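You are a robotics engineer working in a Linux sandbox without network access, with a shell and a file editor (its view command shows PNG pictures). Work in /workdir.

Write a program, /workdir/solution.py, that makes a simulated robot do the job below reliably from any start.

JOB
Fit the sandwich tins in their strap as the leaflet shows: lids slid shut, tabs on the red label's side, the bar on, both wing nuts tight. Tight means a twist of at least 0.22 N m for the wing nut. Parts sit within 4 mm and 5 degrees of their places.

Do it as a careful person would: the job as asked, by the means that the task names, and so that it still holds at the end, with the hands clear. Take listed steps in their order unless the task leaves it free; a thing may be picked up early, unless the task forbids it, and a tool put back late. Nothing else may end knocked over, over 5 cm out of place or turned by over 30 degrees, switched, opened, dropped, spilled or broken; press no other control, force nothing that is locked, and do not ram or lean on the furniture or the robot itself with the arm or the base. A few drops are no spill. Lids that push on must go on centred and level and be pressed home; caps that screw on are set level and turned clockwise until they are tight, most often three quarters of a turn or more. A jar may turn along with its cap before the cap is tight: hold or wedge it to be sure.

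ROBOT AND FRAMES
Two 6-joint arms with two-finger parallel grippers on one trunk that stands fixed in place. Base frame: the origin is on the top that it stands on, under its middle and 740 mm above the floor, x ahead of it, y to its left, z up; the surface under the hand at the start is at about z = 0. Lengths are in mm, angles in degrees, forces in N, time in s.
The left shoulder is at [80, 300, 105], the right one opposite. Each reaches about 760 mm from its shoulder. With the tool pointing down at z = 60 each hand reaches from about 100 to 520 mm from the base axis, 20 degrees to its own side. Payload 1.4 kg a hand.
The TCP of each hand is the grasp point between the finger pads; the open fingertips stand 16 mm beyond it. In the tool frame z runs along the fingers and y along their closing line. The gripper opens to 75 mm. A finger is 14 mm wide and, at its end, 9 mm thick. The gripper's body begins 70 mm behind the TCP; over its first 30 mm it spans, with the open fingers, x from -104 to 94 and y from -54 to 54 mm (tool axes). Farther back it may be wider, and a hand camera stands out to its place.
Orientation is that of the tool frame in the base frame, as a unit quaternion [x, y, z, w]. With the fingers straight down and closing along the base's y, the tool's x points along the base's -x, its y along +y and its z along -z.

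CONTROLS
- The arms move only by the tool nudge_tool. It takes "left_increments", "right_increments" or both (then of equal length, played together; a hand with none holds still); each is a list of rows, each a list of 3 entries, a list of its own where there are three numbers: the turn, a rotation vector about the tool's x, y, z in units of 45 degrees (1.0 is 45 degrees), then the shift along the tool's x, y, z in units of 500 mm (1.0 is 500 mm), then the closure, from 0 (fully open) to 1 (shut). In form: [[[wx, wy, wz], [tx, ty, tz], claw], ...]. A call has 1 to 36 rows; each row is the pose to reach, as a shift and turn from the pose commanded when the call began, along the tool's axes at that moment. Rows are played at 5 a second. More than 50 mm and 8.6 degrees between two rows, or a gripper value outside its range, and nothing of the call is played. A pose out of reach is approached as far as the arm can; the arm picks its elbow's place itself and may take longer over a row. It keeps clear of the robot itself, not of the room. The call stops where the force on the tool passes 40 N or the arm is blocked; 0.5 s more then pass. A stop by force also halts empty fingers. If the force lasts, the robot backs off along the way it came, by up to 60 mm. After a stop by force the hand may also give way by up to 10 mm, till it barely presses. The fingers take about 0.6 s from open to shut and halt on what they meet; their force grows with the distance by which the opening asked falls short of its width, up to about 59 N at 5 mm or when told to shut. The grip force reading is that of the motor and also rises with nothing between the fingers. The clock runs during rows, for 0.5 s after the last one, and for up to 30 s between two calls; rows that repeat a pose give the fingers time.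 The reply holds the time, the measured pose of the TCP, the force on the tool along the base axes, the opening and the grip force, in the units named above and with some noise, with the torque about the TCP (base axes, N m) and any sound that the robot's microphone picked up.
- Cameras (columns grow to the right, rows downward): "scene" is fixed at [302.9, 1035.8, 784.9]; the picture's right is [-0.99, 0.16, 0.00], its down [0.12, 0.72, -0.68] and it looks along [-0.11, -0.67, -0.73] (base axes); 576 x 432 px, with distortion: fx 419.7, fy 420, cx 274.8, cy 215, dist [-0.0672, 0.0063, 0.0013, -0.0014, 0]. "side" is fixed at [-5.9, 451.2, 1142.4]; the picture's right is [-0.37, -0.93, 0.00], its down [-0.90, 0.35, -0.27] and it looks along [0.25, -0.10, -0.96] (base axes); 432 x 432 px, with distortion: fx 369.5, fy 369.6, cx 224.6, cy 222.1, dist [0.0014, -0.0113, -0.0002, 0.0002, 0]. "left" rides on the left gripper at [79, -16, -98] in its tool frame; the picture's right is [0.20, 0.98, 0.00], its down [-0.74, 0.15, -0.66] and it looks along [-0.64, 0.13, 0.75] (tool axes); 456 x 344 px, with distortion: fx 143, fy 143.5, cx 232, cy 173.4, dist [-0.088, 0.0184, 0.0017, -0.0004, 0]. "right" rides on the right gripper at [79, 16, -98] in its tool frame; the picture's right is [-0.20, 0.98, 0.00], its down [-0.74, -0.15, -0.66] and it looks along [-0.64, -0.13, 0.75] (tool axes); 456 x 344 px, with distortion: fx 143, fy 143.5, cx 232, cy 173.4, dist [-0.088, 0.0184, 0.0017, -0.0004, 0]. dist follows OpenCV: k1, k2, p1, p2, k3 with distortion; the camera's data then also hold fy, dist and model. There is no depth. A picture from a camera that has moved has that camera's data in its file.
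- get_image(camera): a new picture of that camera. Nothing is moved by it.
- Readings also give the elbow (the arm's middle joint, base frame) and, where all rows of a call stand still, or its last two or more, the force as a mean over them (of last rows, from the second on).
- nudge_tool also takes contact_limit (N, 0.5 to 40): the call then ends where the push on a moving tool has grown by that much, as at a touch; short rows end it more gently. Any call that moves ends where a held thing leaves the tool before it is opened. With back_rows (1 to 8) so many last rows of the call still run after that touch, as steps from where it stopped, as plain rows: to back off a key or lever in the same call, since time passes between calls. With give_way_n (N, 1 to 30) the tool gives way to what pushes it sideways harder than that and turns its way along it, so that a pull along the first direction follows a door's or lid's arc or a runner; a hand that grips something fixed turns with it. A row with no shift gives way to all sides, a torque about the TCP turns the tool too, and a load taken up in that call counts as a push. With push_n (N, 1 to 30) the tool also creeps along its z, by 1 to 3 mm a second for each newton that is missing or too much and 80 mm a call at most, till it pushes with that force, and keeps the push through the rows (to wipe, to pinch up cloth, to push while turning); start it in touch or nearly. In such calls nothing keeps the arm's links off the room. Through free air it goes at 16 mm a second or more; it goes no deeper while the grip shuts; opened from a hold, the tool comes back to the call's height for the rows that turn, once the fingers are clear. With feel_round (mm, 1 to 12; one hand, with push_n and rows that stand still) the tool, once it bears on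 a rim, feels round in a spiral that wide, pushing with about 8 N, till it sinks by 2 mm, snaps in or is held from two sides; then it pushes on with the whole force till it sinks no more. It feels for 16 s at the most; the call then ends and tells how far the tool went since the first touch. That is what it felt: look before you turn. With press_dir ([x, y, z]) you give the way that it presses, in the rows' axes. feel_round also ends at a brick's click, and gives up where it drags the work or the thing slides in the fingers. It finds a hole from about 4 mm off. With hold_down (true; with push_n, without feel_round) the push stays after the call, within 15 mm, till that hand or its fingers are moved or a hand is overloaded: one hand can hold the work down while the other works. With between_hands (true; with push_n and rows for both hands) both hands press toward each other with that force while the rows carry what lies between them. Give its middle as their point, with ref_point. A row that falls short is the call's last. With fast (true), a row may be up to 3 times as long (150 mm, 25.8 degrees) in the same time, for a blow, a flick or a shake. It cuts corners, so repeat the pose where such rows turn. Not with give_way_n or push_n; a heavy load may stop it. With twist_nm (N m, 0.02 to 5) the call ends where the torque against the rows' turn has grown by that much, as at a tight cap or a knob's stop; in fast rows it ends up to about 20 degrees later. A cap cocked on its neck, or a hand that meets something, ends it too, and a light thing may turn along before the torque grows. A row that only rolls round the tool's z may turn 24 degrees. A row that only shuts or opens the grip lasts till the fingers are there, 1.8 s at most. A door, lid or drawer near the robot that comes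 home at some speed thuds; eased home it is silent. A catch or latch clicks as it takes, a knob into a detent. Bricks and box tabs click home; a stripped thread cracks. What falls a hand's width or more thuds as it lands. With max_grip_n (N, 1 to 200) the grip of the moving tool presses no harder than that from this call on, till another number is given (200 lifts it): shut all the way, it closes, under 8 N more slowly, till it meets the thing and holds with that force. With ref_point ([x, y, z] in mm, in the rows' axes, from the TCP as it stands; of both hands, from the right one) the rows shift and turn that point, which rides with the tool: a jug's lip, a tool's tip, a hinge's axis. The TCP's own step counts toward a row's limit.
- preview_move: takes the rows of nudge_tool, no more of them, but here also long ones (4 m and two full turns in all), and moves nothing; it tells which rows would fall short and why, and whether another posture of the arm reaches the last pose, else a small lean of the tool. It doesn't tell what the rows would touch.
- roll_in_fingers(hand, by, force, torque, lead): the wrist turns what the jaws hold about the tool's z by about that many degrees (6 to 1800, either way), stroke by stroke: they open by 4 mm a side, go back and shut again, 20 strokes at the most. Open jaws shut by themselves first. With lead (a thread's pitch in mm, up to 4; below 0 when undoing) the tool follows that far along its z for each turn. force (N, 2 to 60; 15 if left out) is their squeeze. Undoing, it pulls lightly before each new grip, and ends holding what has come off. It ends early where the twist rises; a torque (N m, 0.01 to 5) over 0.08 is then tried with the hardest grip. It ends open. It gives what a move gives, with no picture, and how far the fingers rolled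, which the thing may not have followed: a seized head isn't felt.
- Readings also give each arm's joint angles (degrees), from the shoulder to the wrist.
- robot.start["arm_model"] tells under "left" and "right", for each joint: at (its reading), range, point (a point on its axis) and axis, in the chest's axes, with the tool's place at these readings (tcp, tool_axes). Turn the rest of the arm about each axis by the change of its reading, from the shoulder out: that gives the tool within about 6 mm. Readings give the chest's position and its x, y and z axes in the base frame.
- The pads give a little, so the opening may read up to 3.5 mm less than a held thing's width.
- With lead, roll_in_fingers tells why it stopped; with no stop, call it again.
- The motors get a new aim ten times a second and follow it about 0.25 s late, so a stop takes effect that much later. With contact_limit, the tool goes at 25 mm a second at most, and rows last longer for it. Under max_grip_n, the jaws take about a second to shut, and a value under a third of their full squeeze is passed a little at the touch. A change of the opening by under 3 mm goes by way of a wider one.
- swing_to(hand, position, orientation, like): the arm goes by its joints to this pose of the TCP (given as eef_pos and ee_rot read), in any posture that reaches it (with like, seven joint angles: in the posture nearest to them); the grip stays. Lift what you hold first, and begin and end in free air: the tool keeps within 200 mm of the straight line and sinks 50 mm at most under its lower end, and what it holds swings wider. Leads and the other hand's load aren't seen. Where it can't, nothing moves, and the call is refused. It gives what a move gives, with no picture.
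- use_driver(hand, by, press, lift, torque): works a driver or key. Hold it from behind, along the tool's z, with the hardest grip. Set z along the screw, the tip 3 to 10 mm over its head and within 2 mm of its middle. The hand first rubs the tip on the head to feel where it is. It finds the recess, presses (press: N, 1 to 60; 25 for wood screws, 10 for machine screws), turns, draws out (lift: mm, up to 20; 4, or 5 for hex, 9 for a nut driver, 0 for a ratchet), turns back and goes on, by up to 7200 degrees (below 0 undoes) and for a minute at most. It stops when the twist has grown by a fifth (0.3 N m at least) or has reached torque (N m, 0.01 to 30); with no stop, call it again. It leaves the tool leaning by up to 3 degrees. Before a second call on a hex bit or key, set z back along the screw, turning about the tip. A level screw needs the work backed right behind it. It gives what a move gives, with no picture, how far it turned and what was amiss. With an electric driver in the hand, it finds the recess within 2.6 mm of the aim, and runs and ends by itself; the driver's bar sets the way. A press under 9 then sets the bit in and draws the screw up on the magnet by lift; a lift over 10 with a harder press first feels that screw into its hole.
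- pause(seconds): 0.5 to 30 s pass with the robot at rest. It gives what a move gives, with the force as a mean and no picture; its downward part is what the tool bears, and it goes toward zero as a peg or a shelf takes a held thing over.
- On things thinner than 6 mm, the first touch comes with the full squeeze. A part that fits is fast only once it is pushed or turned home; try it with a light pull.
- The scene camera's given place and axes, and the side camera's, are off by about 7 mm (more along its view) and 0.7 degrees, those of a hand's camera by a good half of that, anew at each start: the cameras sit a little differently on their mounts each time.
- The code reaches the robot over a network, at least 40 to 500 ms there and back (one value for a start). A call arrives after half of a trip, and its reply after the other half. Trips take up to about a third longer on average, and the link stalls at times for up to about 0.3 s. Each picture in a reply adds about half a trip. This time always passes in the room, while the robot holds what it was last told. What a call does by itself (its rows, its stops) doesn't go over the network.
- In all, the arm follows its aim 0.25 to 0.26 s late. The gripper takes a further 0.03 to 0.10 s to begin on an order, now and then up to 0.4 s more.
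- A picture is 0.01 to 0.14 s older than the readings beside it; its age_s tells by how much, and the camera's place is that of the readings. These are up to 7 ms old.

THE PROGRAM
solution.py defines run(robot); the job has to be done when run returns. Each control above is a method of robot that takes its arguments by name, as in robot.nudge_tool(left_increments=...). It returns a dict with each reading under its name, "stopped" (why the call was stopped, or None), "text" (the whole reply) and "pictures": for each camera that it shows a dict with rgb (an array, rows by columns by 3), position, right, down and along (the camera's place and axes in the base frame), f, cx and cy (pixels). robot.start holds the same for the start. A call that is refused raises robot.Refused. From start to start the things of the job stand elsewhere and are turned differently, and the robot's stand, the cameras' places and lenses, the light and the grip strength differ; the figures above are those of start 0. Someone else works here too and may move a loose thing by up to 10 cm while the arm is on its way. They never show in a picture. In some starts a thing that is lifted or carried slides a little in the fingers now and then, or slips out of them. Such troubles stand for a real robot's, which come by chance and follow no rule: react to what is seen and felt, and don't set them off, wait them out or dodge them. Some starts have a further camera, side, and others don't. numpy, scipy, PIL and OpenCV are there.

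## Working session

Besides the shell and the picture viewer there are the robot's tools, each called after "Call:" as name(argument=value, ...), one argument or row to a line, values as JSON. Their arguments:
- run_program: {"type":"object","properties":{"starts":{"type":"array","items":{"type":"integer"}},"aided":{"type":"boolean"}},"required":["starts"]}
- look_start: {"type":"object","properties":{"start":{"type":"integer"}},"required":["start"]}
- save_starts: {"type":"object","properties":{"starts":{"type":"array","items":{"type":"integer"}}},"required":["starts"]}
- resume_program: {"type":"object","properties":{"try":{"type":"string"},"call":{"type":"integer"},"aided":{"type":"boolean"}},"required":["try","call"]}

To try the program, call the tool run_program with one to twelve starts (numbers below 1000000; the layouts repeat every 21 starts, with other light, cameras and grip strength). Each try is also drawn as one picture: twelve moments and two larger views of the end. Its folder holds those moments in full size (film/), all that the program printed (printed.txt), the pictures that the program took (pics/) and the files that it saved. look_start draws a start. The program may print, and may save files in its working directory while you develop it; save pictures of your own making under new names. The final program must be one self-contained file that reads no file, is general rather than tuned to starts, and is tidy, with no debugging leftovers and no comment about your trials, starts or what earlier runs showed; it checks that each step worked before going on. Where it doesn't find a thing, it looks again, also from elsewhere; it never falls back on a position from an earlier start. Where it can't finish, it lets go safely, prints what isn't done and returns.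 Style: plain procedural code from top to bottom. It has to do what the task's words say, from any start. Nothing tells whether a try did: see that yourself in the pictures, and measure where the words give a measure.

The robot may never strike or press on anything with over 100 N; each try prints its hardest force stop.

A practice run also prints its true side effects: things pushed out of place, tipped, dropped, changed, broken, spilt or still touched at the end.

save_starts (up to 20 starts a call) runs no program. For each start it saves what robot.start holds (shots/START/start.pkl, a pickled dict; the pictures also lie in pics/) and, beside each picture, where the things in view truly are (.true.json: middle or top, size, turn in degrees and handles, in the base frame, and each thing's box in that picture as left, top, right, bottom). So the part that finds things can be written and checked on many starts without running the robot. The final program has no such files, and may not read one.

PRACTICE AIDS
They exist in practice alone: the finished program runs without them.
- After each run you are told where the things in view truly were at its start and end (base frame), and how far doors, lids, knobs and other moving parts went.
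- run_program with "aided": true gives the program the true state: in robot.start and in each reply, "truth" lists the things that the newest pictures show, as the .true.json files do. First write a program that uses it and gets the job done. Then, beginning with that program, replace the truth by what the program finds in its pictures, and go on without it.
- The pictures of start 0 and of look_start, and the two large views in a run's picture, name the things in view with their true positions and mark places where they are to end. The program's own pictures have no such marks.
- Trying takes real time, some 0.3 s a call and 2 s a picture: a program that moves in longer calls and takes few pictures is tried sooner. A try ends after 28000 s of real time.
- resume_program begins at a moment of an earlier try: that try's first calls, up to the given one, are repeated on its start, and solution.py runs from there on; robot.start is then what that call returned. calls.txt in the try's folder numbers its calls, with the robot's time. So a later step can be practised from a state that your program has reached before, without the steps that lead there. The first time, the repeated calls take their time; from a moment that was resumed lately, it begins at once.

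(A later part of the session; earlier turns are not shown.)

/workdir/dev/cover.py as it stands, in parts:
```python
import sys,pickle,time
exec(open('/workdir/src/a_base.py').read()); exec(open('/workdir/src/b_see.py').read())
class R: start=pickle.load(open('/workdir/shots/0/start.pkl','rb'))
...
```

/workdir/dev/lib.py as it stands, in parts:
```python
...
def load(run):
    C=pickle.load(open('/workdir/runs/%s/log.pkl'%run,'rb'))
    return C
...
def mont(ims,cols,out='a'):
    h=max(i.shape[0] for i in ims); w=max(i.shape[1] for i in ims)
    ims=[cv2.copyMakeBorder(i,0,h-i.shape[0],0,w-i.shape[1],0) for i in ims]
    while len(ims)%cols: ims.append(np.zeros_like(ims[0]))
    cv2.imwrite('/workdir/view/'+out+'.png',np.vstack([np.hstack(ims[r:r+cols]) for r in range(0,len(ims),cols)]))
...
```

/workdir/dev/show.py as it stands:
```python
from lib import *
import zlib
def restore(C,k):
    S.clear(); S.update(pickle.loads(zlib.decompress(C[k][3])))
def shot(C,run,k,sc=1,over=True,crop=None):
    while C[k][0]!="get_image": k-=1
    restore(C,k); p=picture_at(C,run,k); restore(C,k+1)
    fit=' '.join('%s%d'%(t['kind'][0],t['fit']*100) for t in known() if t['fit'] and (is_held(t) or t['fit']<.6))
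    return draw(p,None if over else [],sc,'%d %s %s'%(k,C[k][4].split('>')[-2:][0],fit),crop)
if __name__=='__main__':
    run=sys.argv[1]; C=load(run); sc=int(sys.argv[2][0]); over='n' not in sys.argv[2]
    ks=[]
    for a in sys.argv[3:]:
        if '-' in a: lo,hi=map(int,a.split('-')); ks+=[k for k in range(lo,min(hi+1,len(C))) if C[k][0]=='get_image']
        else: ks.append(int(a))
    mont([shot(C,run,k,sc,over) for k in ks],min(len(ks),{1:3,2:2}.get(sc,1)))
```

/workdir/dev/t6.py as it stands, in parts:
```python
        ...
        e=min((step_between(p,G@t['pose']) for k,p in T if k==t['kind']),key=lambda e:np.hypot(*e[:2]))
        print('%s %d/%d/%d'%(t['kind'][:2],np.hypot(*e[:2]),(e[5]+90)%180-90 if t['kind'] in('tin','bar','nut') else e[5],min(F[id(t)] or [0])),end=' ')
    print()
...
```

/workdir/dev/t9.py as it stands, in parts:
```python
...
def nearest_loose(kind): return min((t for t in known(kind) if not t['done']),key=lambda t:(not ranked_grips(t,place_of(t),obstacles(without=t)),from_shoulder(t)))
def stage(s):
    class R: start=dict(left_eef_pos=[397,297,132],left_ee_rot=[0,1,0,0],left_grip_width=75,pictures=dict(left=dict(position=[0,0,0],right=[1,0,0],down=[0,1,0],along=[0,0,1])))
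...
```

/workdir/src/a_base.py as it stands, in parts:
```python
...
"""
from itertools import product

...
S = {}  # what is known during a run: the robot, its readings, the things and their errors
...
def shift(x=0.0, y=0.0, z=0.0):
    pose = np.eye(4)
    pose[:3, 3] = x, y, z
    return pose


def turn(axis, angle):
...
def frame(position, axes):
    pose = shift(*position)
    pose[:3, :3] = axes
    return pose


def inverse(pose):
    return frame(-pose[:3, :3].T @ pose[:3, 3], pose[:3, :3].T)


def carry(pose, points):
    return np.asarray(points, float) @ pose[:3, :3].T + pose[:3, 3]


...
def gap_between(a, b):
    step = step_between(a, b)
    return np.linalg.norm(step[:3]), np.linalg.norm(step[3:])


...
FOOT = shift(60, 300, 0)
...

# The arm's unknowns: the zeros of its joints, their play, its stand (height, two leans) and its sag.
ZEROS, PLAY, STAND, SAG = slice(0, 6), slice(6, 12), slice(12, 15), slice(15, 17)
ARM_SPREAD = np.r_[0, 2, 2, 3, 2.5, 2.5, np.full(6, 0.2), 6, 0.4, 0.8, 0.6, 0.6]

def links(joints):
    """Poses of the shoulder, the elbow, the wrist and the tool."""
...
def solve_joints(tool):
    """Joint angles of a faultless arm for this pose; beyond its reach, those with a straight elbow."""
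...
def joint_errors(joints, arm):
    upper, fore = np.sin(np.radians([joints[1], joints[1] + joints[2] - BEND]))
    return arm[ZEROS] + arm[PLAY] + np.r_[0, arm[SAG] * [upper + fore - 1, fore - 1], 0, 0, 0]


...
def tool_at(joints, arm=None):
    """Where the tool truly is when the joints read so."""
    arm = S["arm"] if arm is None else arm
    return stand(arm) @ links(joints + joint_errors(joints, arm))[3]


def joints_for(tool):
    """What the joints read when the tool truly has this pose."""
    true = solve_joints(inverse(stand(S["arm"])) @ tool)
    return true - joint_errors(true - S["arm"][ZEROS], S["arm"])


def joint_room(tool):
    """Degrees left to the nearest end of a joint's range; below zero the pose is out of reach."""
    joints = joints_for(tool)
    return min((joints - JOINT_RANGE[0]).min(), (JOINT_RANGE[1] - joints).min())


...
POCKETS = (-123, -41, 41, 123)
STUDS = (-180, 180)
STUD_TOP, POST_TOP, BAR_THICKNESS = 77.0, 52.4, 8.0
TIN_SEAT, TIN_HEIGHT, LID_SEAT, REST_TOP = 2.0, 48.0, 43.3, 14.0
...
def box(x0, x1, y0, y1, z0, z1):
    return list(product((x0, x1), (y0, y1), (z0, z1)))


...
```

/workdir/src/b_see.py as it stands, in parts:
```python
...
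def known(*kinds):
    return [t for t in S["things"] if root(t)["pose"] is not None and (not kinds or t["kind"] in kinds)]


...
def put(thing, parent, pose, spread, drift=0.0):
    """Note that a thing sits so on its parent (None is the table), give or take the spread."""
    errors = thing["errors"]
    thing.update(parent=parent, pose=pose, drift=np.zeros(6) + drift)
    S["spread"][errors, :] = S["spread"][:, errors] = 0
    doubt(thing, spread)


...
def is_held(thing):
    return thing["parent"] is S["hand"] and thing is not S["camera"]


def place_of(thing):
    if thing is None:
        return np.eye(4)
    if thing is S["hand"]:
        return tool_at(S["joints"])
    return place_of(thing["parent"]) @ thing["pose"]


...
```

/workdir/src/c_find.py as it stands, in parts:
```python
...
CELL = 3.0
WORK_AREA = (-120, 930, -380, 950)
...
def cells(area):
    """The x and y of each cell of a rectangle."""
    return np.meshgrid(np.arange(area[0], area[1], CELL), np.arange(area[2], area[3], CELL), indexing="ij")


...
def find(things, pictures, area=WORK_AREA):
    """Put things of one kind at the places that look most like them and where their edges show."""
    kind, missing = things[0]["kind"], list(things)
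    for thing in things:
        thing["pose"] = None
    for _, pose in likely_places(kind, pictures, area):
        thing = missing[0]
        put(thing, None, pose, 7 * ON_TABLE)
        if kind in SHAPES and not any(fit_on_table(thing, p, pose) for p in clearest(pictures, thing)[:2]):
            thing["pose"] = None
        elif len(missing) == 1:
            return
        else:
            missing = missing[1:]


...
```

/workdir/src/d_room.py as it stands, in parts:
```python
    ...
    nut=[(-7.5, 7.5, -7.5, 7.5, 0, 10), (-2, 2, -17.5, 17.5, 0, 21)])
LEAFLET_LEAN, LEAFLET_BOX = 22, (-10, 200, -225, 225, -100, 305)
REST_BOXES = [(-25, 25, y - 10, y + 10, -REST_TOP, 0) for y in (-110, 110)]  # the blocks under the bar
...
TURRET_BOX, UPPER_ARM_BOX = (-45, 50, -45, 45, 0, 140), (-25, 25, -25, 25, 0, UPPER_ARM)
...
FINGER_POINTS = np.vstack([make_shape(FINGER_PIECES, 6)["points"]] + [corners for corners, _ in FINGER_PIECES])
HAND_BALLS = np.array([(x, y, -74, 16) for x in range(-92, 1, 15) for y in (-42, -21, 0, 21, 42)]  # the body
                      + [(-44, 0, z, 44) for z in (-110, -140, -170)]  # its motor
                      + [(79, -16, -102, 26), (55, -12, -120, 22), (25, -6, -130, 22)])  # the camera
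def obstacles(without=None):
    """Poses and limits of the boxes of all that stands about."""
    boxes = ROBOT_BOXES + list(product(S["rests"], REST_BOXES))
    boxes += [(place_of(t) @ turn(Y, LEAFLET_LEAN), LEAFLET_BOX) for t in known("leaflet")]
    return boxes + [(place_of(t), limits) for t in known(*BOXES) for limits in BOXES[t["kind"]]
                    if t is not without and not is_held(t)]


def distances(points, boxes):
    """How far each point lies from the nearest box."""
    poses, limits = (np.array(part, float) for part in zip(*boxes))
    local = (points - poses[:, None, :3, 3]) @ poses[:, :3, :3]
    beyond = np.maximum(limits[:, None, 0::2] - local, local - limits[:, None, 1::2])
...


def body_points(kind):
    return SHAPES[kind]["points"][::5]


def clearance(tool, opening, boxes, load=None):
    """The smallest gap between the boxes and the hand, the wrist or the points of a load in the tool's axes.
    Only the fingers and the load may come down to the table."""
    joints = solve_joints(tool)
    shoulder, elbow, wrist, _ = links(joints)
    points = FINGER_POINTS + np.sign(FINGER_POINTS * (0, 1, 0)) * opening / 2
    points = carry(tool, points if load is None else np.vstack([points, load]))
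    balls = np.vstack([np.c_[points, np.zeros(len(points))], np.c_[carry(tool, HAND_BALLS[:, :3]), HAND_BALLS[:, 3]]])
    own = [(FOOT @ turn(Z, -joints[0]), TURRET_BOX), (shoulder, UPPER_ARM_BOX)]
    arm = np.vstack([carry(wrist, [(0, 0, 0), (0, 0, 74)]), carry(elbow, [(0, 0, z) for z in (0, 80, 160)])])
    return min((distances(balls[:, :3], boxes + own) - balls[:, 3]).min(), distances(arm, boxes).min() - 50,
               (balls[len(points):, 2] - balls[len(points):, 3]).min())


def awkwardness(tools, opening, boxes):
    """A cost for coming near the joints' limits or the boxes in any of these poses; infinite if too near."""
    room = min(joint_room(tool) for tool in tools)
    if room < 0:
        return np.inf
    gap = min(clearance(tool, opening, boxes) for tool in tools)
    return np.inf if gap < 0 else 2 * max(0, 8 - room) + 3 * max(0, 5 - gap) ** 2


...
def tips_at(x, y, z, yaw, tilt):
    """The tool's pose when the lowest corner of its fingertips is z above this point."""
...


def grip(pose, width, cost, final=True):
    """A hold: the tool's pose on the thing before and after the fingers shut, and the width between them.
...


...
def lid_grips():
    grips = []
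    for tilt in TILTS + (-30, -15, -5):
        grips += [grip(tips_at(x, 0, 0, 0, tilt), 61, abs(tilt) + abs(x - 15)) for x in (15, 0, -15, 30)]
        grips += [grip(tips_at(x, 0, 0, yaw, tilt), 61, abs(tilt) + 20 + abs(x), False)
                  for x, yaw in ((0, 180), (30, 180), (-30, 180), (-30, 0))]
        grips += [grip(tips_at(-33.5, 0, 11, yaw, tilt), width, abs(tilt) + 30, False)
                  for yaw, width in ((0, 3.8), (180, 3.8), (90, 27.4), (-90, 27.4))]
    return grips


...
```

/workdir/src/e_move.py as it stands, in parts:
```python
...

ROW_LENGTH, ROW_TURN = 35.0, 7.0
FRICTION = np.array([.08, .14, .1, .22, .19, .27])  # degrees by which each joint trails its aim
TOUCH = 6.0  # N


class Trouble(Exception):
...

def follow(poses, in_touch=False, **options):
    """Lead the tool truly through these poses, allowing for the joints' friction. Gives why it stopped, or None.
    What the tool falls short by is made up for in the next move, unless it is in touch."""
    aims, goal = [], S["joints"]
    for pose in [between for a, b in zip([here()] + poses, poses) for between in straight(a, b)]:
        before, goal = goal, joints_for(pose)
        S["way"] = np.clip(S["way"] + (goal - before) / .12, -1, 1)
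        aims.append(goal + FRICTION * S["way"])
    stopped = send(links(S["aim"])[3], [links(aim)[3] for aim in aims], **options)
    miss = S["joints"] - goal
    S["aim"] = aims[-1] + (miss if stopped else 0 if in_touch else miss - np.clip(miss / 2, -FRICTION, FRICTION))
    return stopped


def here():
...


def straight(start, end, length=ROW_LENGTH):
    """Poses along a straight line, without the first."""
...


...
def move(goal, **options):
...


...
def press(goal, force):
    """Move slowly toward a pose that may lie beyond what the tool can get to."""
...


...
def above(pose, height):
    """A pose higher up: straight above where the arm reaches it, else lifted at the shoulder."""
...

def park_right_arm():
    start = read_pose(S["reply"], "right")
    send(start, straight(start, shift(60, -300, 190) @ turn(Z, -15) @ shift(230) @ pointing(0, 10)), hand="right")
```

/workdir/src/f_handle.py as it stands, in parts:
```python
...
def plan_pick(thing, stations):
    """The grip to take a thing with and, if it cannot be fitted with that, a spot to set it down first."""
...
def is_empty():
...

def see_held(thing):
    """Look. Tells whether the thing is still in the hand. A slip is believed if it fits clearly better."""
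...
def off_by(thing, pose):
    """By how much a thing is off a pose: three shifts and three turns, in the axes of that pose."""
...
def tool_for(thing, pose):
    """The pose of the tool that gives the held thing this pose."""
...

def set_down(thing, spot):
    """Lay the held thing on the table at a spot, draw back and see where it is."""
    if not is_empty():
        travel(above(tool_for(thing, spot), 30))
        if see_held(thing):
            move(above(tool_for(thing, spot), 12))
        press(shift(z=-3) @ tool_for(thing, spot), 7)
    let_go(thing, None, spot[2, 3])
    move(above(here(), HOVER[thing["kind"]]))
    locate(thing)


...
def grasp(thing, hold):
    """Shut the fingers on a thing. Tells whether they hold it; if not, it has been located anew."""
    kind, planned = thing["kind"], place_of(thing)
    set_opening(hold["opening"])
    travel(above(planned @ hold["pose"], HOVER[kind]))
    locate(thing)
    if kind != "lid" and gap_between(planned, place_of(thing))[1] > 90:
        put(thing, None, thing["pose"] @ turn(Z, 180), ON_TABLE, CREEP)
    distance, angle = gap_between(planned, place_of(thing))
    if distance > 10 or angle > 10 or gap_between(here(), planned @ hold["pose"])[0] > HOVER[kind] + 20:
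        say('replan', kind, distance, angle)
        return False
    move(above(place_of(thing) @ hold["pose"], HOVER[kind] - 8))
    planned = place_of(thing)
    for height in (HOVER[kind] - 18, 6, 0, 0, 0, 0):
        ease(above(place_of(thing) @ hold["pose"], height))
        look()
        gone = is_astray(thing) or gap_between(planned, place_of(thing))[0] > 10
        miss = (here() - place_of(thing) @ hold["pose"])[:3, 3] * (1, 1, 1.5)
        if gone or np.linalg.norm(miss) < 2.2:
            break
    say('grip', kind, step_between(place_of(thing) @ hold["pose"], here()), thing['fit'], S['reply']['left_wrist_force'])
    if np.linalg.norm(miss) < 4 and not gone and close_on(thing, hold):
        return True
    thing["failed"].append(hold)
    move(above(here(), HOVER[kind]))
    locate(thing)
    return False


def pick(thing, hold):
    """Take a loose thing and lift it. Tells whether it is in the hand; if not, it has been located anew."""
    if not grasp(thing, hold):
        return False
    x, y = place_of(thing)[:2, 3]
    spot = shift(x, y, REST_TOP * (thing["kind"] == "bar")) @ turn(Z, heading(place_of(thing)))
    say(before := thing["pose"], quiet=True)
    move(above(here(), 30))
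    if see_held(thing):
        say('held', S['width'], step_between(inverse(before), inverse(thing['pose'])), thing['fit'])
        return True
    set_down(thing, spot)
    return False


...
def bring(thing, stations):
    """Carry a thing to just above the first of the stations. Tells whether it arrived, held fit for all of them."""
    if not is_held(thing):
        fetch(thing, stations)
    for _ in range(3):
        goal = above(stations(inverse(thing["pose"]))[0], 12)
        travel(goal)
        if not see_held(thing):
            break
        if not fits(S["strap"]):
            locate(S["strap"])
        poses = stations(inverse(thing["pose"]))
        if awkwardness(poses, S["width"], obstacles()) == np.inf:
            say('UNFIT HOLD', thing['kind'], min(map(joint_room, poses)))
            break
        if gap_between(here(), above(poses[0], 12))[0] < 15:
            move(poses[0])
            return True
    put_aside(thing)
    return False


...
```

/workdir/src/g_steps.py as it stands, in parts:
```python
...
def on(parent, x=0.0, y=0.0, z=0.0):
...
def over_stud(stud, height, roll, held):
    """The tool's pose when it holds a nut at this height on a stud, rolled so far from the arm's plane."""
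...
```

View /workdir/view/a.png

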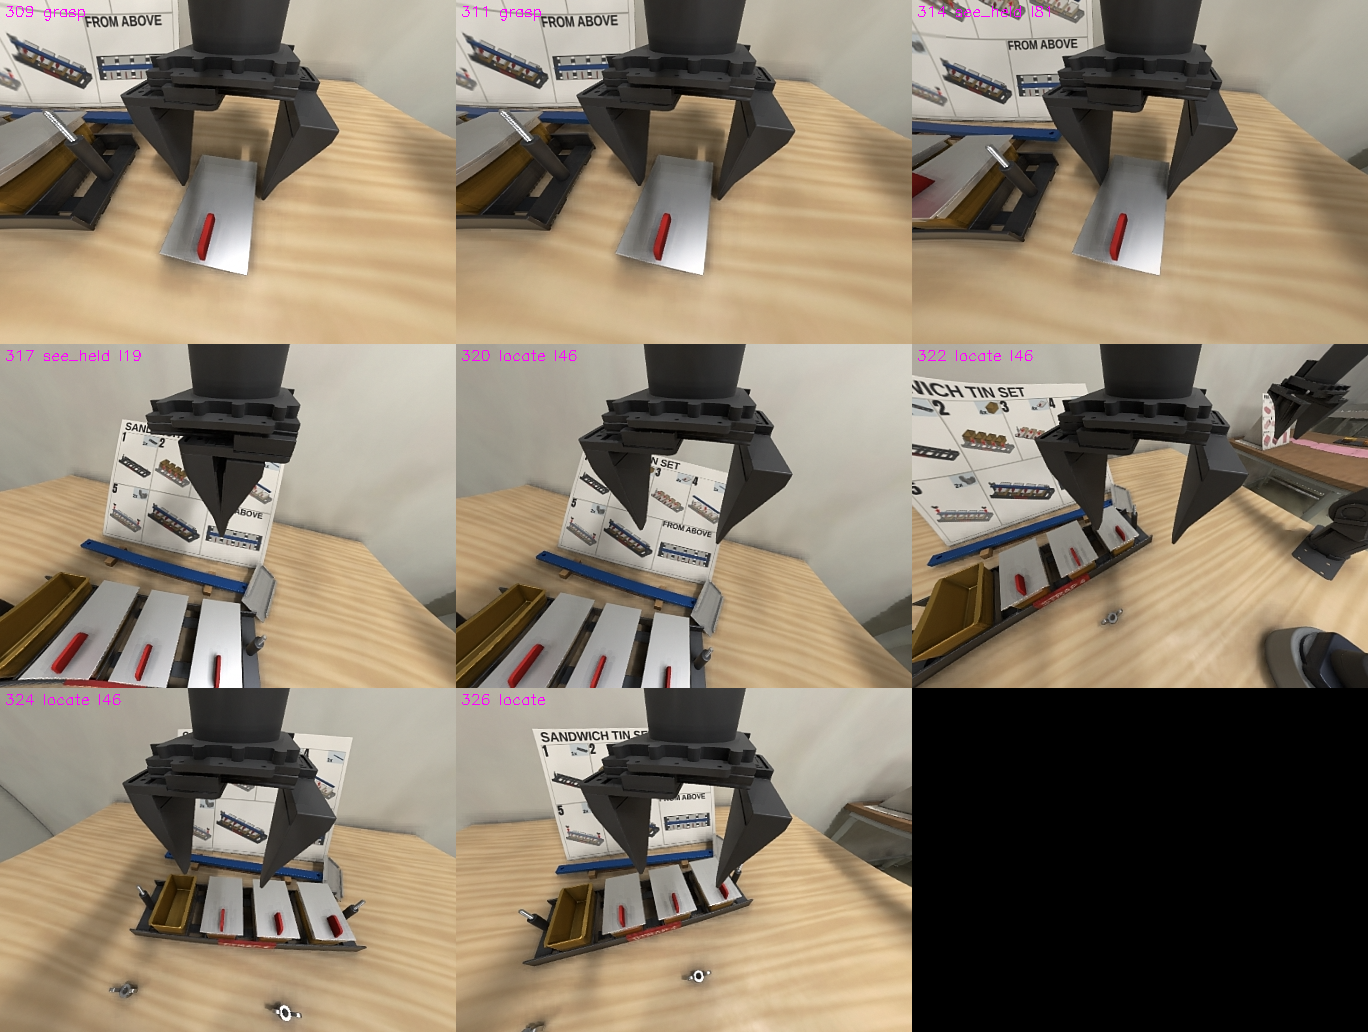

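```bash
cd /workdir; cp -r src src_v2; python - <<'E'
def sub(f,old,new,n=1):
    p='/workdir/src/'+f; s=open(p).read(); assert s.count(old)>=1,(f,old); open(p,'w').write(s.replace(old,new))
sub('a_base.py','''# The arm's unknowns: the zeros of its joints, their play, its stand (height, two leans) and its sag.
ZEROS, PLAY, STAND, SAG = slice(0, 6), slice(6, 12), slice(12, 15), slice(15, 17)
ARM_SPREAD = np.r_[0, 2, 2, 3, 2.5, 2.5, np.full(6, 0.2), 6, 0.4, 0.8, 0.6, 0.6]''','''# The arm's unknowns: the zeros of its joints, their play, its stand (height, two leans), its sag, its elbow's gain.
ZEROS, PLAY, STAND, SAG, GAIN = slice(0, 6), slice(6, 12), slice(12, 15), slice(15, 17), 17
ARM_SPREAD = np.r_[0, 2, 2, 3, 2.5, 2.5, np.full(6, 0.2), 6, 0.4, 0.8, 0.6, 0.6, 0.01]''')
sub('a_base.py','''    return arm[ZEROS] + arm[PLAY] + np.r_[0, arm[SAG] * [upper + fore - 1, fore - 1], 0, 0, 0]''','''    bent = arm[SAG] * [upper + fore - 1, fore - 1] + (0, arm[GAIN] * (joints[2] - 90))
    return arm[ZEROS] + arm[PLAY] + np.r_[0, bent, 0, 0, 0]''')
sub('e_move.py','''ROW_LENGTH, ROW_TURN = 35.0, 7.0
''','''ROW_LENGTH, ROW_TURN = 35.0, 7.0
ELBOW_STEP = 3.8  # degrees a row; any faster, and the forearm falls behind its readings
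''')
sub('e_move.py','''def follow(poses, in_touch=False, **options):''','''def paced(aims):
    """Poses for these joint angles, with others between them where the step would be too big for a row."""
    poses = []
    for a, b in zip([S["aim"]] + aims, aims):
        distance, angle = gap_between(links(a)[3], links(b)[3])
        count = int(max(distance / (ROW_LENGTH + 5), angle / (ROW_TURN + .6), abs(b[2] - a[2]) / ELBOW_STEP)) + 1
        poses += [links(joints)[3] for joints in np.linspace(a, b, count + 1)[1:]]
    return poses


def follow(poses, in_touch=False, **options):''')
sub('e_move.py','''[links(aim)[3] for aim in aims], **options)''','''paced(aims), **options)''')
sub('c_find.py','''        elif len(missing) == 1:
            return
        else:
            missing = missing[1:]
''','''        elif not (missing := missing[1:]):
            break
    S["joints"] = pictures[-1]["joints"]
''')
E
cd dev; export OMP_NUM_THREADS=1; cat > t23.py <<'E'
from show import *
C=load('018_start49'); restore(C,40)
S['arm']=np.r_[S['arm'],0]
t=[t for t in known() if is_held(t)][0]; load_=carry(t['pose'],body_points(t['kind'])); b=obstacles(); print(len(b),len(load_),len(FINGER_POINTS),len(HAND_BALLS))
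t0=time.time()
for i in range(100): clearance(here(),55,b,load_)
print(time.time()-t0); t0=time.time()
for i in range(100): joint_room(here())
print(time.time()-t0)
E
python t23.py; cat t9.py; cat t11.py | head -30
```

```text
42 313 410 41
1.1121134757995605
0.07366180419921875
from t6 import *
def say(*a,**k): pass
def meets_robot(t): return False
import lib; lib.meets_robot=meets_robot
PERT=float(os.environ.get('PERT',0))
def nearest_loose(kind): return min((t for t in known(kind) if not t['done']),key=lambda t:(not ranked_grips(t,place_of(t),obstacles(without=t)),from_shoulder(t)))
def stage(s):
    class R: start=dict(left_eef_pos=[397,297,132],left_ee_rot=[0,1,0,0],left_grip_width=75,pictures=dict(left=dict(position=[0,0,0],right=[1,0,0],down=[0,1,0],along=[0,0,1])))
    set_up(R); S['rests']=[]; T=truths(s)
    for t in S['things']:
        if t['kind'] not in [k for k,_ in T]: continue
        i=[k for k,_ in T].index(t['kind']); p=T.pop(i)[1]
        if t['kind']=='bar': p=p@shift(z=14); S['rests']=[p]
        put(t,None,FOOT@turn(Z,PERT)@inverse(FOOT)@p,np.zeros(6))
    x,y=cells(WORK_AREA); l=carry(inverse(place_of(S['strap'])),np.dstack([x,y,0*x])); S['table']=within(l[...,0],l[...,1],(-330,400,-560,560))
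rad=from_shoulder
def desc(t,hold,spot):
    return ' %s%d:%d%s'%(t['kind'][0],rad(t),hold['cost'],'' if spot is None else '>%d'%np.hypot(*(spot[:2,3]-[60,300])))
if __name__=='__main__':
  for s in map(int,sys.argv[1:]):
    stage(s); line='%2d'%s; t0=time.time(); st=S['strap']
    for pocket in POCKETS:
        t=nearest_loose('tin')
        try: line+=desc(t,*plan_pick(t,lambda h:[on(st,0,pocket,2+z)@h for z in(0,28)]))
        except Trouble: line+=' XXX'
        put(t,st,shift(0,pocket,2),np.zeros(6)); t['done']=True
    for tin in sorted(known('tin'),key=lambda t:t['pose'][1,3]):
        t=nearest_loose('lid')
        try: line+=desc(t,*plan_pick(t,lambda h:[on(tin,-b,0,LID_SEAT+z)@h for b,z in((93,15),(93,0),(0,0))]))
        except Trouble: line+=' XXX'
        put(t,tin,shift(z=LID_SEAT),np.zeros(6)); t['done']=True
    print(line,'%.1f'%(time.time()-t0),flush=True)
from t9 import *
for s in map(int,sys.argv[1:]):
    stage(s); line='%2d'%s; t0=time.time(); st=S['strap']
    for t,p in zip(known('tin'),POCKETS): put(t,st,shift(0,p,2),np.zeros(6))
    for t,p in zip(known('lid'),known('tin')): put(t,p,shift(z=LID_SEAT),np.zeros(6))
    bar=known('bar')[0]
    if abs(off_by(bar, place_of(st))[5])>90: bar['pose']=bar['pose']@turn(Z,180)
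    try: line+=desc(bar,*plan_pick(bar,lambda h:[on(st,0,0,z)@h for z in(87,52)]))
    except Trouble: line+=' XXX'
    put(bar,st,shift(z=POST_TOP),np.zeros(6))
    for stud,t in zip(STUDS,sorted(known('nut'),key=rad)):
        try:
            line+=desc(t,*plan_pick(t,lambda h:[over_stud(stud,z,0,h) for z in(87,67)]))
            l,g=plan_strokes(t,stud); line+=' [%d %d]'%(l,g[0]['cost'])
        except Trouble as e: line+=' XXX '+str(e)
        put(t,st,shift(0,stud,60),np.zeros(6))
    print(line,'%.1f'%(time.time()-t0),flush=True)
T=over_stud(180,70,33,across_hub(20)['held']); print(roll_at(180,T),joints_for(T)); T=over_stud(180,70,0,across_wings(20)['held']); print(roll_at(180,T),joints_for(T))
```

```bash
cd /workdir/runs; grep -h "grip nut" 01[78]*/log.txt | grep -v regrip | cut -c1-80; echo; grep -n -E "nut" 017_start49/log.txt | grep -v -E "regrip|stroke" | cut -c1-150 | tail -12; tail -3 017_start49/log.txt | cut -c1-150; sed -n 78,92p 017_start22/log.txt | cut -c1-150;  sed -n 94,140p 017_start48/log.txt | grep -v "ease stopped" | cut -c1-130
```

```text
#376 grip nut [ -0.5   0.8 -30.5   0.    0.2   0.1] 0.77 [0.0, -0.5, 0.3]
#388 grip nut [ 0.6  0.4 -1.1 -0.1  0.1 -0.1] 0.58 [0.1, 0.4, 0.8]
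#408 grip nut [ 0.2  0.8  0.6  0.1 -0.2 -0. ] 0.66 [1.2, 1.5, 0.0]
#593 grip nut [-0.  -0.6  0.5  0.1  0.3 -0.1] 0.5 [0.0, 0.4, 0.2]
#376 grip nut [ 0.2 -0.4 -1.3  0.2 -0.2  0.3] 0.61 [2.0, 1.4, 3.7]
#396 grip nut [ 0.1  1.3  0.4 -0.  -0.1 -0.3] 0.58 [-1.4, -0.1, -0.5]
#526 grip nut [ 0.2  0.7 -1.1 -0.7  0.1 -0.5] 0.57 [-0.3, 0.2, 0.4]
#406 grip nut [-0.2  0.1 -1.1 -0.   0.1 -0.3] 0.72 [0.1, -0.6, 0.7]
#426 grip nut [-0.4  0.3 -1.  -0.2  0.1 -0.8] 0.69 [-0.3, -0.8, -0.1]
#543 grip nut [-0.9 -0.9  0.2  0.   0.1 -0.2] 0.7 [0.6, 0.0, 1.1]
#555 grip nut [-0.6 -0.5 -0.6 -0.1 -0.1 -0. ] 0.73 [0.5, 0.1, 0.6]
#677 grip nut [ 0.   1.  -0.8 -0.5  0.  -0.1] 0.59 [-0.8, -0.8, -1.1]
#447 grip nut [-1.7 -1.  -1.2  0.3 -0.8 -0.1] 0.68 [-0.1, -0.6, 3.0]
#495 grip nut [ 0.1 -0.6  0.8  0.   0.1 -0.5] 0.7 [-0.6, -0.6, -0.2]
#623 grip nut [0.7 0.4 0.8 0.4 0.  0.2] 0.6 [0.3, -1.3, -0.1]

121:#431 plan nut 160 [(0, 35, 0, False)]
126:#447 grip nut [-1.7 -1.  -1.2  0.3 -0.8 -0.1] 0.68 [-0.1, -0.6, 3.0]
129:#462 lower nut [-0.2  0.1  0.1 -0.1  0.1  0.2] 0.79 [0.7, -0.2, -0.8]
156:#540   ! fit_nut>tighten_nut stopped in row 20 (left hand): the torque grew by the amount asked; the commanded pose is now the measured one
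182:#562 plan nut 198 [(14, 35, 10, False)]
183:#565 REFIND nut [-133.7  132.6    0.     0.    -0.   -87.9]
184:#565 replan nut 188.5 87.92
185:#565 plan nut 345 [(8, 35, 0, False)]
186:#568 REFIND nut [  25.5   36.6   -0.    -0.    -0.  -141.3]
187:#568 replan nut 44.54 38.71
#565 plan nut 345 [(8, 35, 0, False)]
#568 REFIND nut [  25.5   36.6   -0.    -0.    -0.  -141.3]
#568 replan nut 44.54 38.71
#305 left lid [-1.5 -0.4 43.4 -0.5 -0.1  0.2] 0.85
#308 gauge [127.4   8.   14.   -0.    0.   -4.5] 0.82
#310 gauge [127.4   7.8  14.   -0.    0.   -4.5] 0.85
#310 plan bar 374 [(38, 21.6, 10, False)]
#322 grip bar [ 0.9  0.8  1.   0.1  0.3 -0.1] 0.85 [1.3, 0.0, 0.5]
#325 LOST bar 0.0
#328 plan bar 372 [(33, 21.6, 10, False)]
#338 grip bar [-0.1  0.7 -0.3  0.1  0.1  0.2] 0.86 [-0.4, -0.2, 1.1]
#341 held 21.4 [ 0.  -0.1 -0.   0.1  0.1  0. ] 0.85
#353   ! lower>press stopped in row
#354 SLIP? bar 0.6 0.84 [ 0.5 -0.   0.2  0.   3.  -0.2]
#354 lower bar [ 0.8 -1.1 13.  -3.1 -0.5  0.5] 0.84 [-0.9, 0.8, -0.2]
#356   ! lower>press stopped in row
#357 lower bar [-1.4  1.   0.8  0.4  0.6 -0. ] 0.84 [0.9, -0.7, 2.1]
#360 left bar [-1.2 -0.2 52.5  0.  -0.  -0.2] 0.86
#348 preview every row is in reach
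#348 preview every row is in reach
#348 preview every row is in reach
#348 plan lid 557 [(84, 27.4, 50, True)]
#364 grip lid [-1.7  0.6 -1.7 -0.1 -0.  -0. ] 0.69 [-1.5, 2.4, -0.4]
#366   ! pick>move stopped in row 3 (left hand): the held thing left the tool; the commanded pose is now the measured one
#367 LOST lid 0.1
#370 preview every row is in reach
#370 preview every row is in reach
#370 preview every row is in reach
#370 preview every row is in reach
#370 preview every row is in reach
#370 plan lid 560 [(90, 27.4, 50, True)]
#382 grip lid [-1.2  1.5 -0.  -0.3 -0.4 -0. ] 0.68 [-1.6, 3.0, 0.0]
#384   ! pick>move stopped in row 3 (left hand): the held thing left the tool; the commanded pose is now the measured one
#385 LOST lid 0.0
#388 preview every row is in reach
#388 preview every row is in reach
#388 preview every row is in reach
#388 preview every row is in reach
#388 preview every row is in reach
#388 plan lid 560 [(92, 27.4, 50, True)]
#404 grip lid [ 0.9  0.7  1.9 -0.2  0.1 -0.1] 0.67 [3.7, -2.8, 1.5]
#405   ! close_on>set_opening stopped in row 4 (left hand): the held thing left the tool; the commanded pose is now the measured o
#405 BAD WIDTH lid 0.0 27.4
#408 preview every row is in reach
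#408 preview every row is in reach
#408 preview every row is in reach
#408 preview every row is in reach
#408 plan lid 560 [(94, 27.4, 60, True)]
#418 grip lid [-0.8  0.   0.9  0.1 -0.1  0.2] 0.57 [-2.1, 2.2, -0.9]
#420   ! pick>move stopped in row 3 (left hand): the held thing left the tool; the commanded pose is now the measured one
#421 LOST lid 0.0
#424 preview every row is in reach
#424 preview every row is in reach
#424 preview every row is in reach
#424 preview every row is in reach
#424 plan lid 568 [(95, 27.4, 60, True)]
#436 grip lid [-1.   0.1 -0.1 -0.2 -0.1  0.1] 0.67 [-1.4, 1.9, -0.3]
#438   ! pick>move stopped in row 3 (left hand): the held thing left the tool; the commanded pose is now the measured one
#439 LOST lid 0.0
#442 preview every row is in reach
#442 preview every row is in reach
#442 preview every row is in reach
#442 preview every row is in reach
#442 plan lid 570 [(95, 27.4, 60, True)]
#458 grip lid [ 1.5 -0.   0.6 -0.2  0.3  0. ] 0.68 [-1.2, 0.9, -1.0]
```

```bash
cd /workdir; cat > dev/ed.py <<'E'
def sub(f,old,new):
    p='/workdir/src/'+f; s=open(p).read(); assert s.count(old)==1,(f,s.count(old),old); open(p,'w').write(s.replace(old,new))
def between(f,a,b,new):
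    p='/workdir/src/'+f; s=open(p).read(); i=s.index(a); j=s.index(b,i) if b else len(s); open(p,'w').write(s[:i]+new+s[j:])
E
cd dev; python - <<'E'
from ed import *
# ---- room
sub('d_room.py','(-10, 200, -225, 225, -100, 305)','(-10, 200, -225, 225, 0, 305)')
between('d_room.py','def clearance(','def awkwardness','''def finger_points(opening):
    return FINGER_POINTS + np.sign(FINGER_POINTS * (0, 1, 0)) * opening / 2


def clearance(tool, opening, boxes, load=None):
    """The smallest gap between the boxes and the hand, the wrist or the points of a load in the tool's axes.
    Only the fingers and the load may come down to the table."""
    joints = solve_joints(tool)
    shoulder, elbow, wrist, _ = links(joints)
    points = carry(tool, finger_points(opening) if load is None else np.vstack([finger_points(opening), load]))
    balls = np.vstack([np.c_[points, np.zeros(len(points))], np.c_[carry(tool, HAND_BALLS[:, :3]), HAND_BALLS[:, 3]]])
    own = [(FOOT @ turn(Z, -joints[0]), TURRET_BOX), (shoulder, UPPER_ARM_BOX)]
    arm = np.vstack([carry(wrist, [(0, 0, 0), (0, 0, 74)]), carry(elbow, [(0, 0, z) for z in (0, 80, 160)])])
    return min((distances(balls[:, :3], boxes + own) - balls[:, 3]).min(), distances(arm, boxes).min() - 50,
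               (balls[len(points):, 2] - balls[len(points):, 3]).min(), 4 * points[:, 2].min() + 6)


''')
sub('d_room.py','''        grips += [grip(tips_at(-33.5, 0, 11, yaw, tilt), width, abs(tilt) + 30, False)
                  for yaw, width in ((0, 3.8), (180, 3.8), (90, 27.4), (-90, 27.4))]''','''        grips += [grip(tips_at(-33.5, 0, 11, yaw, tilt), 3.8, abs(tilt) + 30, False) for yaw in (0, 180)]''')
# ---- low route
sub('a_base.py','from itertools import product','from heapq import heappop, heappush\nfrom itertools import product')
sub('e_move.py','''def park_right_arm():''','''def cell_of(points):
    x0, x1, y0, y1 = WORK_AREA
    return np.int32((np.clip(points[:, :2], (x0, y0), (x1 - 1, y1 - 1)) - (x0, y0)) / CELL)


def skyline(boxes):
    """How high the hand and its load have to stay over each cell of the work area."""
    heights = np.full(cells(WORK_AREA)[0].shape, OVER_TABLE, np.float32)
    for pose, limits in boxes + [(FOOT @ turn(Z, angle), (-68, 68, -28, 28, 0, 400)) for angle in (0, 45, 90, 135)]:
        corners, layer = carry(pose, box(*limits)), np.zeros_like(heights)
        cv2.fillConvexPoly(layer, cv2.convexHull(cell_of(corners))[..., ::-1].copy(), corners[:, 2].max() + OVER_THINGS)
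        heights = np.maximum(heights, layer)
    return cv2.dilate(heights, cv2.getStructuringElement(cv2.MORPH_ELLIPSE, (9, 9)))


def low_path(start, goal, boxes, load):
    """Poses a stride apart that keep a load low and, where they can, over bare table. None if there is no way."""
    heights, span = skyline(boxes), goal[:2, 3] - start[:2, 3]
    count = int(np.linalg.norm(span) / STRIDE) + 1
    strides = np.array([span / count, span[::-1] * (-1, 1) * STRIDE / np.linalg.norm(span)])
    turns = [tool_at(joints)[:3, :3] for joints in np.linspace(joints_for(start), joints_for(goal), 41)]
    points = np.vstack([load, finger_points(S["width"]), HAND_BALLS[:, :3] + np.outer(HAND_BALLS[:, 3], (0, 0, 1))])
    least_room = min(2, joint_room(start) - 1, joint_room(goal) - 1)
    queue, reached = [(0.0, 0, 0, [])], set()
    while queue:
        cost, i, j, path = heappop(queue)
        if (i, j) in reached or not (-6 < i < count + 6 and abs(j) < 10):
            continue
        reached.add((i, j))
        share = np.hypot(i, j) / (np.hypot(i, j) + np.hypot(count - i, j))
        pose = frame(np.r_[start[:2, 3] + (i, j) @ strides, 0], turns[round(40 * share)])
        placed = carry(pose, points)
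        under = heights[tuple(cell_of(placed).T)]
        pose[2, 3] = (under - placed[:, 2]).max()
        fall = pose[2, 3] + placed[:len(load), 2].min()
        if fall < 130 and joint_room(pose) > least_room:
            if (i, j) == (count, 0):
                return path + [pose]
            risk = (fall / OVER_TABLE) ** 2 + 4 * np.mean(under[:len(load)] > OVER_TABLE)
            for di, dj in product((-1, 0, 1), repeat=2):
                heappush(queue, (cost + np.hypot(di, dj) * risk, i + di, j + dj, path + [pose]))
    return None


def carry_low(thing, goal):
    """Take the held thing to a pose of the tool by a way on which a fall would do little harm."""
    start, boxes, load = here(), obstacles(), carry(thing["pose"], body_points(thing["kind"]))
    path = np.linalg.norm((goal - start)[:2, 3]) > 2 * STRIDE and low_path(start, goal, boxes, load)
    if not path:
        say('NO LOW PATH', np.linalg.norm((goal - start)[:2, 3]))
        return travel(goal)
    route = [above(start, max(path[0][2, 3], path[1][2, 3], start[2, 3]) - start[2, 3])]
    for three in zip(path, path[1:], path[2:]):
        places = np.array(three)[:, :3, 3]
        route.append(frame(np.r_[places[:, :2].mean(0), places[:, 2].max()], three[1][:3, :3]))
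    route += [above(goal, max(path[-1][2, 3], path[-2][2, 3], goal[2, 3]) - goal[2, 3]), goal]
    gaps = [clearance(pose, S["width"], boxes, load) for a, b in zip(route, route[1:]) for pose in straight(a, b, 14)]
    say('carry', thing['kind'], len(path), round(min(gaps)), [round(carry(p, load)[:, 2].min()) for p in route[::2]])
    if min(gaps) < min(4, gaps[-1] - 1):
        travel(goal)
    elif follow(route):
        move(above(here(), 40))


def park_right_arm():''')
sub('e_move.py','''TOUCH = 6.0  # N
''','''TOUCH = 6.0  # N
STRIDE, OVER_TABLE, OVER_THINGS = 20.0, 22.0, 10.0  # of a load that is carried
''')
sub('f_handle.py','''        travel(above(tool_for(thing, spot), 30))
        if see_held(thing):
            move(above(tool_for(thing, spot), 12))
        press(shift(z=-3) @ tool_for(thing, spot), 7)''','''        carry_low(thing, above(tool_for(thing, spot), OVER_TABLE))
        if see_held(thing):
            move(above(tool_for(thing, spot), 12))
    if not is_empty():
        press(shift(z=-3) @ tool_for(thing, spot), 7)''')
sub('f_handle.py','''        goal = above(stations(inverse(thing["pose"]))[0], 12)
        travel(goal)
''','''        carry_low(thing, above(stations(inverse(thing["pose"]))[0], 4))
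''')
sub('f_handle.py','above(poses[0], 12))[0] < 15','above(poses[0], 4))[0] < 15')
sub('f_handle.py','''    move(above(here(), 30))
    if see_held(thing):''','''    move(above(here(), OVER_TABLE + 3))
    if see_held(thing):''')
sub('f_handle.py','''    set_down(thing, spot)
    return False


def fetch''','''    thing["failed"].append(hold)
    set_down(thing, spot)
    return False


def fetch''')
E
cat > t24.py <<'E'
# offline: plan all carries of a layout and draw them
from t9 import *
import lib
LOGS=[]
def say(*a,**k): LOGS.append(a)
lib.say=say
def follow(poses,**k):
    R.append((S['cur']['kind'],[p@S['cur']['pose'] for p in poses])); return None
def travel(goal): LOGS.append(('TRAVEL',))
lib.follow=follow; lib.travel=travel
def do(t,stations):
    for _ in range(3):
        hold,spot=plan_pick(t,stations); tool=above(place_of(t)@hold['pose'],25); S['joints']=joints_for(tool); S['width']=hold['width']; S['cur']=t
        put(t,S['hand'],inverse(hold['held']),np.zeros(6))
        t0=time.time(); carry_low(t,above(tool_for(t,spot),22) if spot is not None else above(stations(hold['held'])[0],4)); TM.append(time.time()-t0)
        if spot is None: return
        put(t,None,spot,np.zeros(6))
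ims=[]
for s in map(int,sys.argv[1:]):
    stage(s); st=S['strap']; R=[]; LOGS.clear(); TM=[]
    im=np.clip(skyline(obstacles())*2,0,255).astype(np.uint8); im=cv2.cvtColor(im,cv2.COLOR_GRAY2BGR)
    for pocket in POCKETS:
        t=nearest_loose('tin'); do(t,lambda h:[on(st,0,pocket,2+z)@h for z in(30,0)]); put(t,st,shift(0,pocket,2),np.zeros(6)); t['done']=True
    for tin in sorted(known('tin'),key=lambda t:t['pose'][1,3]):
        t=nearest_loose('lid'); do(t,lambda h:[on(tin,-b,0,LID_SEAT+z)@h for b,z in((93,12),(93,0),(0,0))]); put(t,tin,shift(z=LID_SEAT),np.zeros(6)); t['done']=True
    bar=known('bar')[0]
    if abs(off_by(bar, place_of(st))[5])>90: bar['pose']=bar['pose']@turn(Z,180)
    do(bar,lambda h:[on(st,0,0,z)@h for z in(87,52)]); put(bar,st,shift(z=POST_TOP),np.zeros(6))
    for stud,t in zip(STUDS,sorted(known('nut'),key=rad)):
        do(t,lambda h:[over_stud(stud,z,0,h) for z in(87,67)]); put(t,st,shift(0,stud,60),np.zeros(6))
    for kind,ps in R:
        for p in ps: c=cell_of(p[None,:3,3])[0]; cv2.circle(im,(int(c[1]),int(c[0])),1,(0,255,0) if p[2,3]<27 else (0,255,255) if p[2,3]<45 else (0,0,255),-1)
    ims.append(np.ascontiguousarray(im[::-1,::-1][80:]))
    print(s,'%.1f'%max(TM),' '.join((a[1][0]+'%d/%d/%d'%(a[2],a[3],np.mean(a[4])) if a[0]=='carry' else a[0]) for a in LOGS if a[0]!='plan'),flush=True)
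mont(ims,3)
E
export OMP_NUM_THREADS=1; python t24.py 0 1 3 5 11 13 2>&1 | tail -12
```

```text
    t=nearest_loose('tin'); do(t,lambda h:[on(st,0,pocket,2+z)@h for z in(30,0)]); put(t,st,shift(0,pocket,2),np.zeros(6)); t['done']=True
                            ~~^^^^^^^^^^^^^^^^^^^^^^^^^^^^^^^^^^^^^^^^^^^^^^^^^^^
  File "/workdir/dev/t24.py", line 15, in do
    t0=time.time(); carry_low(t,above(tool_for(t,spot),22) if spot is not None else above(stations(hold['held'])[0],4)); TM.append(time.time()-t0)
                    ~~~~~~~~~^^^^^^^^^^^^^^^^^^^^^^^^^^^^^^^^^^^^^^^^^^^^^^^^^^^^^^^^^^^^^^^^^^^^^^^^^^^^^^^^^^^^^^^^^^
  File "/workdir/src/e_move.py", line 207, in carry_low
    path = np.linalg.norm((goal - start)[:2, 3]) > 2 * STRIDE and low_path(start, goal, boxes, load)
                                                                  ~~~~~~~~^^^^^^^^^^^^^^^^^^^^^^^^^^
  File "/workdir/src/e_move.py", line 185, in low_path
    cost, i, j, path = heappop(queue)
                       ~~~~~~~^^^^^^^
ValueError: The truth value of an array with more than one element is ambiguous. Use a.any() or a.all()
```

```bash
cd /workdir/dev; python - <<'E'
from ed import *
between('e_move.py','    queue, reached = [(0.0','def carry_low','''    queue, paths = [(0.0, 0, 0, ())], {(): []}
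    while queue:
        cost, i, j, previous = heappop(queue)
        if (i, j) in paths or not (-6 < i < count + 6 and abs(j) < 10):
            continue
        share = np.hypot(i, j) / (np.hypot(i, j) + np.hypot(count - i, j))
        pose = frame(np.r_[start[:2, 3] + (i, j) @ strides, 0], turns[round(40 * share)])
        placed = carry(pose, points)
        under = heights[tuple(cell_of(placed).T)]
        pose[2, 3] = (under - placed[:, 2]).max()
        fall = pose[2, 3] + placed[:len(load), 2].min()
        paths[i, j] = paths[previous] + [pose]
        if fall < 130 and joint_room(pose) > least_room:
            if (i, j) == (count, 0):
                return paths[i, j]
            risk = (fall / OVER_TABLE) ** 2 + 4 * np.mean(under[:len(load)] > OVER_TABLE)
            for di, dj in product((-1, 0, 1), repeat=2):
                heappush(queue, (cost + np.hypot(di, dj) * risk, i + di, j + dj, (i, j)))
    return None


''')
E
export OMP_NUM_THREADS=1; python t24.py 0 1 3 5 11 13 2>&1 | tail -12
```

```text
0 0.7 t23/10/31 t22/10/28 t20/10/28 t18/10/28 l10/12/35 NO LOW PATH TRAVEL l23/7/30 l8/40/22 l23/9/41 NO LOW PATH TRAVEL n6/28/22 n33/-6/37 TRAVEL n21/0/42 TRAVEL
1 0.8 t23/10/30 t24/10/28 t22/10/28 t21/10/26 l10/11/36 l18/10/31 l23/10/36 l29/1/41 TRAVEL NO LOW PATH TRAVEL NO LOW PATH TRAVEL n21/-2/35 TRAVEL
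3 0.8 t23/10/30 t22/10/28 t23/10/29 t20/10/26 l11/10/30 NO LOW PATH TRAVEL l23/12/35 l30/7/42 NO LOW PATH TRAVEL n22/13/33 n26/-10/31 TRAVEL
5 0.8 t22/10/31 t24/10/29 NO LOW PATH TRAVEL t25/4/25 TRAVEL l11/10/32 NO LOW PATH TRAVEL l24/10/34 l9/40/22 l24/10/46 b8/10/69 n8/25/22 n34/-1/37 TRAVEL n23/8/39
11 0.8 t22/10/26 t24/10/25 t22/10/28 t17/9/22 t9/10/32 l11/12/34 NO LOW PATH TRAVEL l22/11/28 l32/11/39 b8/10/69 n18/10/35 n12/12/44
13 0.6 t7/50/22 t23/10/26 NO LOW PATH TRAVEL t25/10/28 t16/41/22 t13/10/27 l11/12/30 l20/9/31 NO LOW PATH TRAVEL NO LOW PATH TRAVEL b7/11/70 n11/12/42 n7/12/55
```

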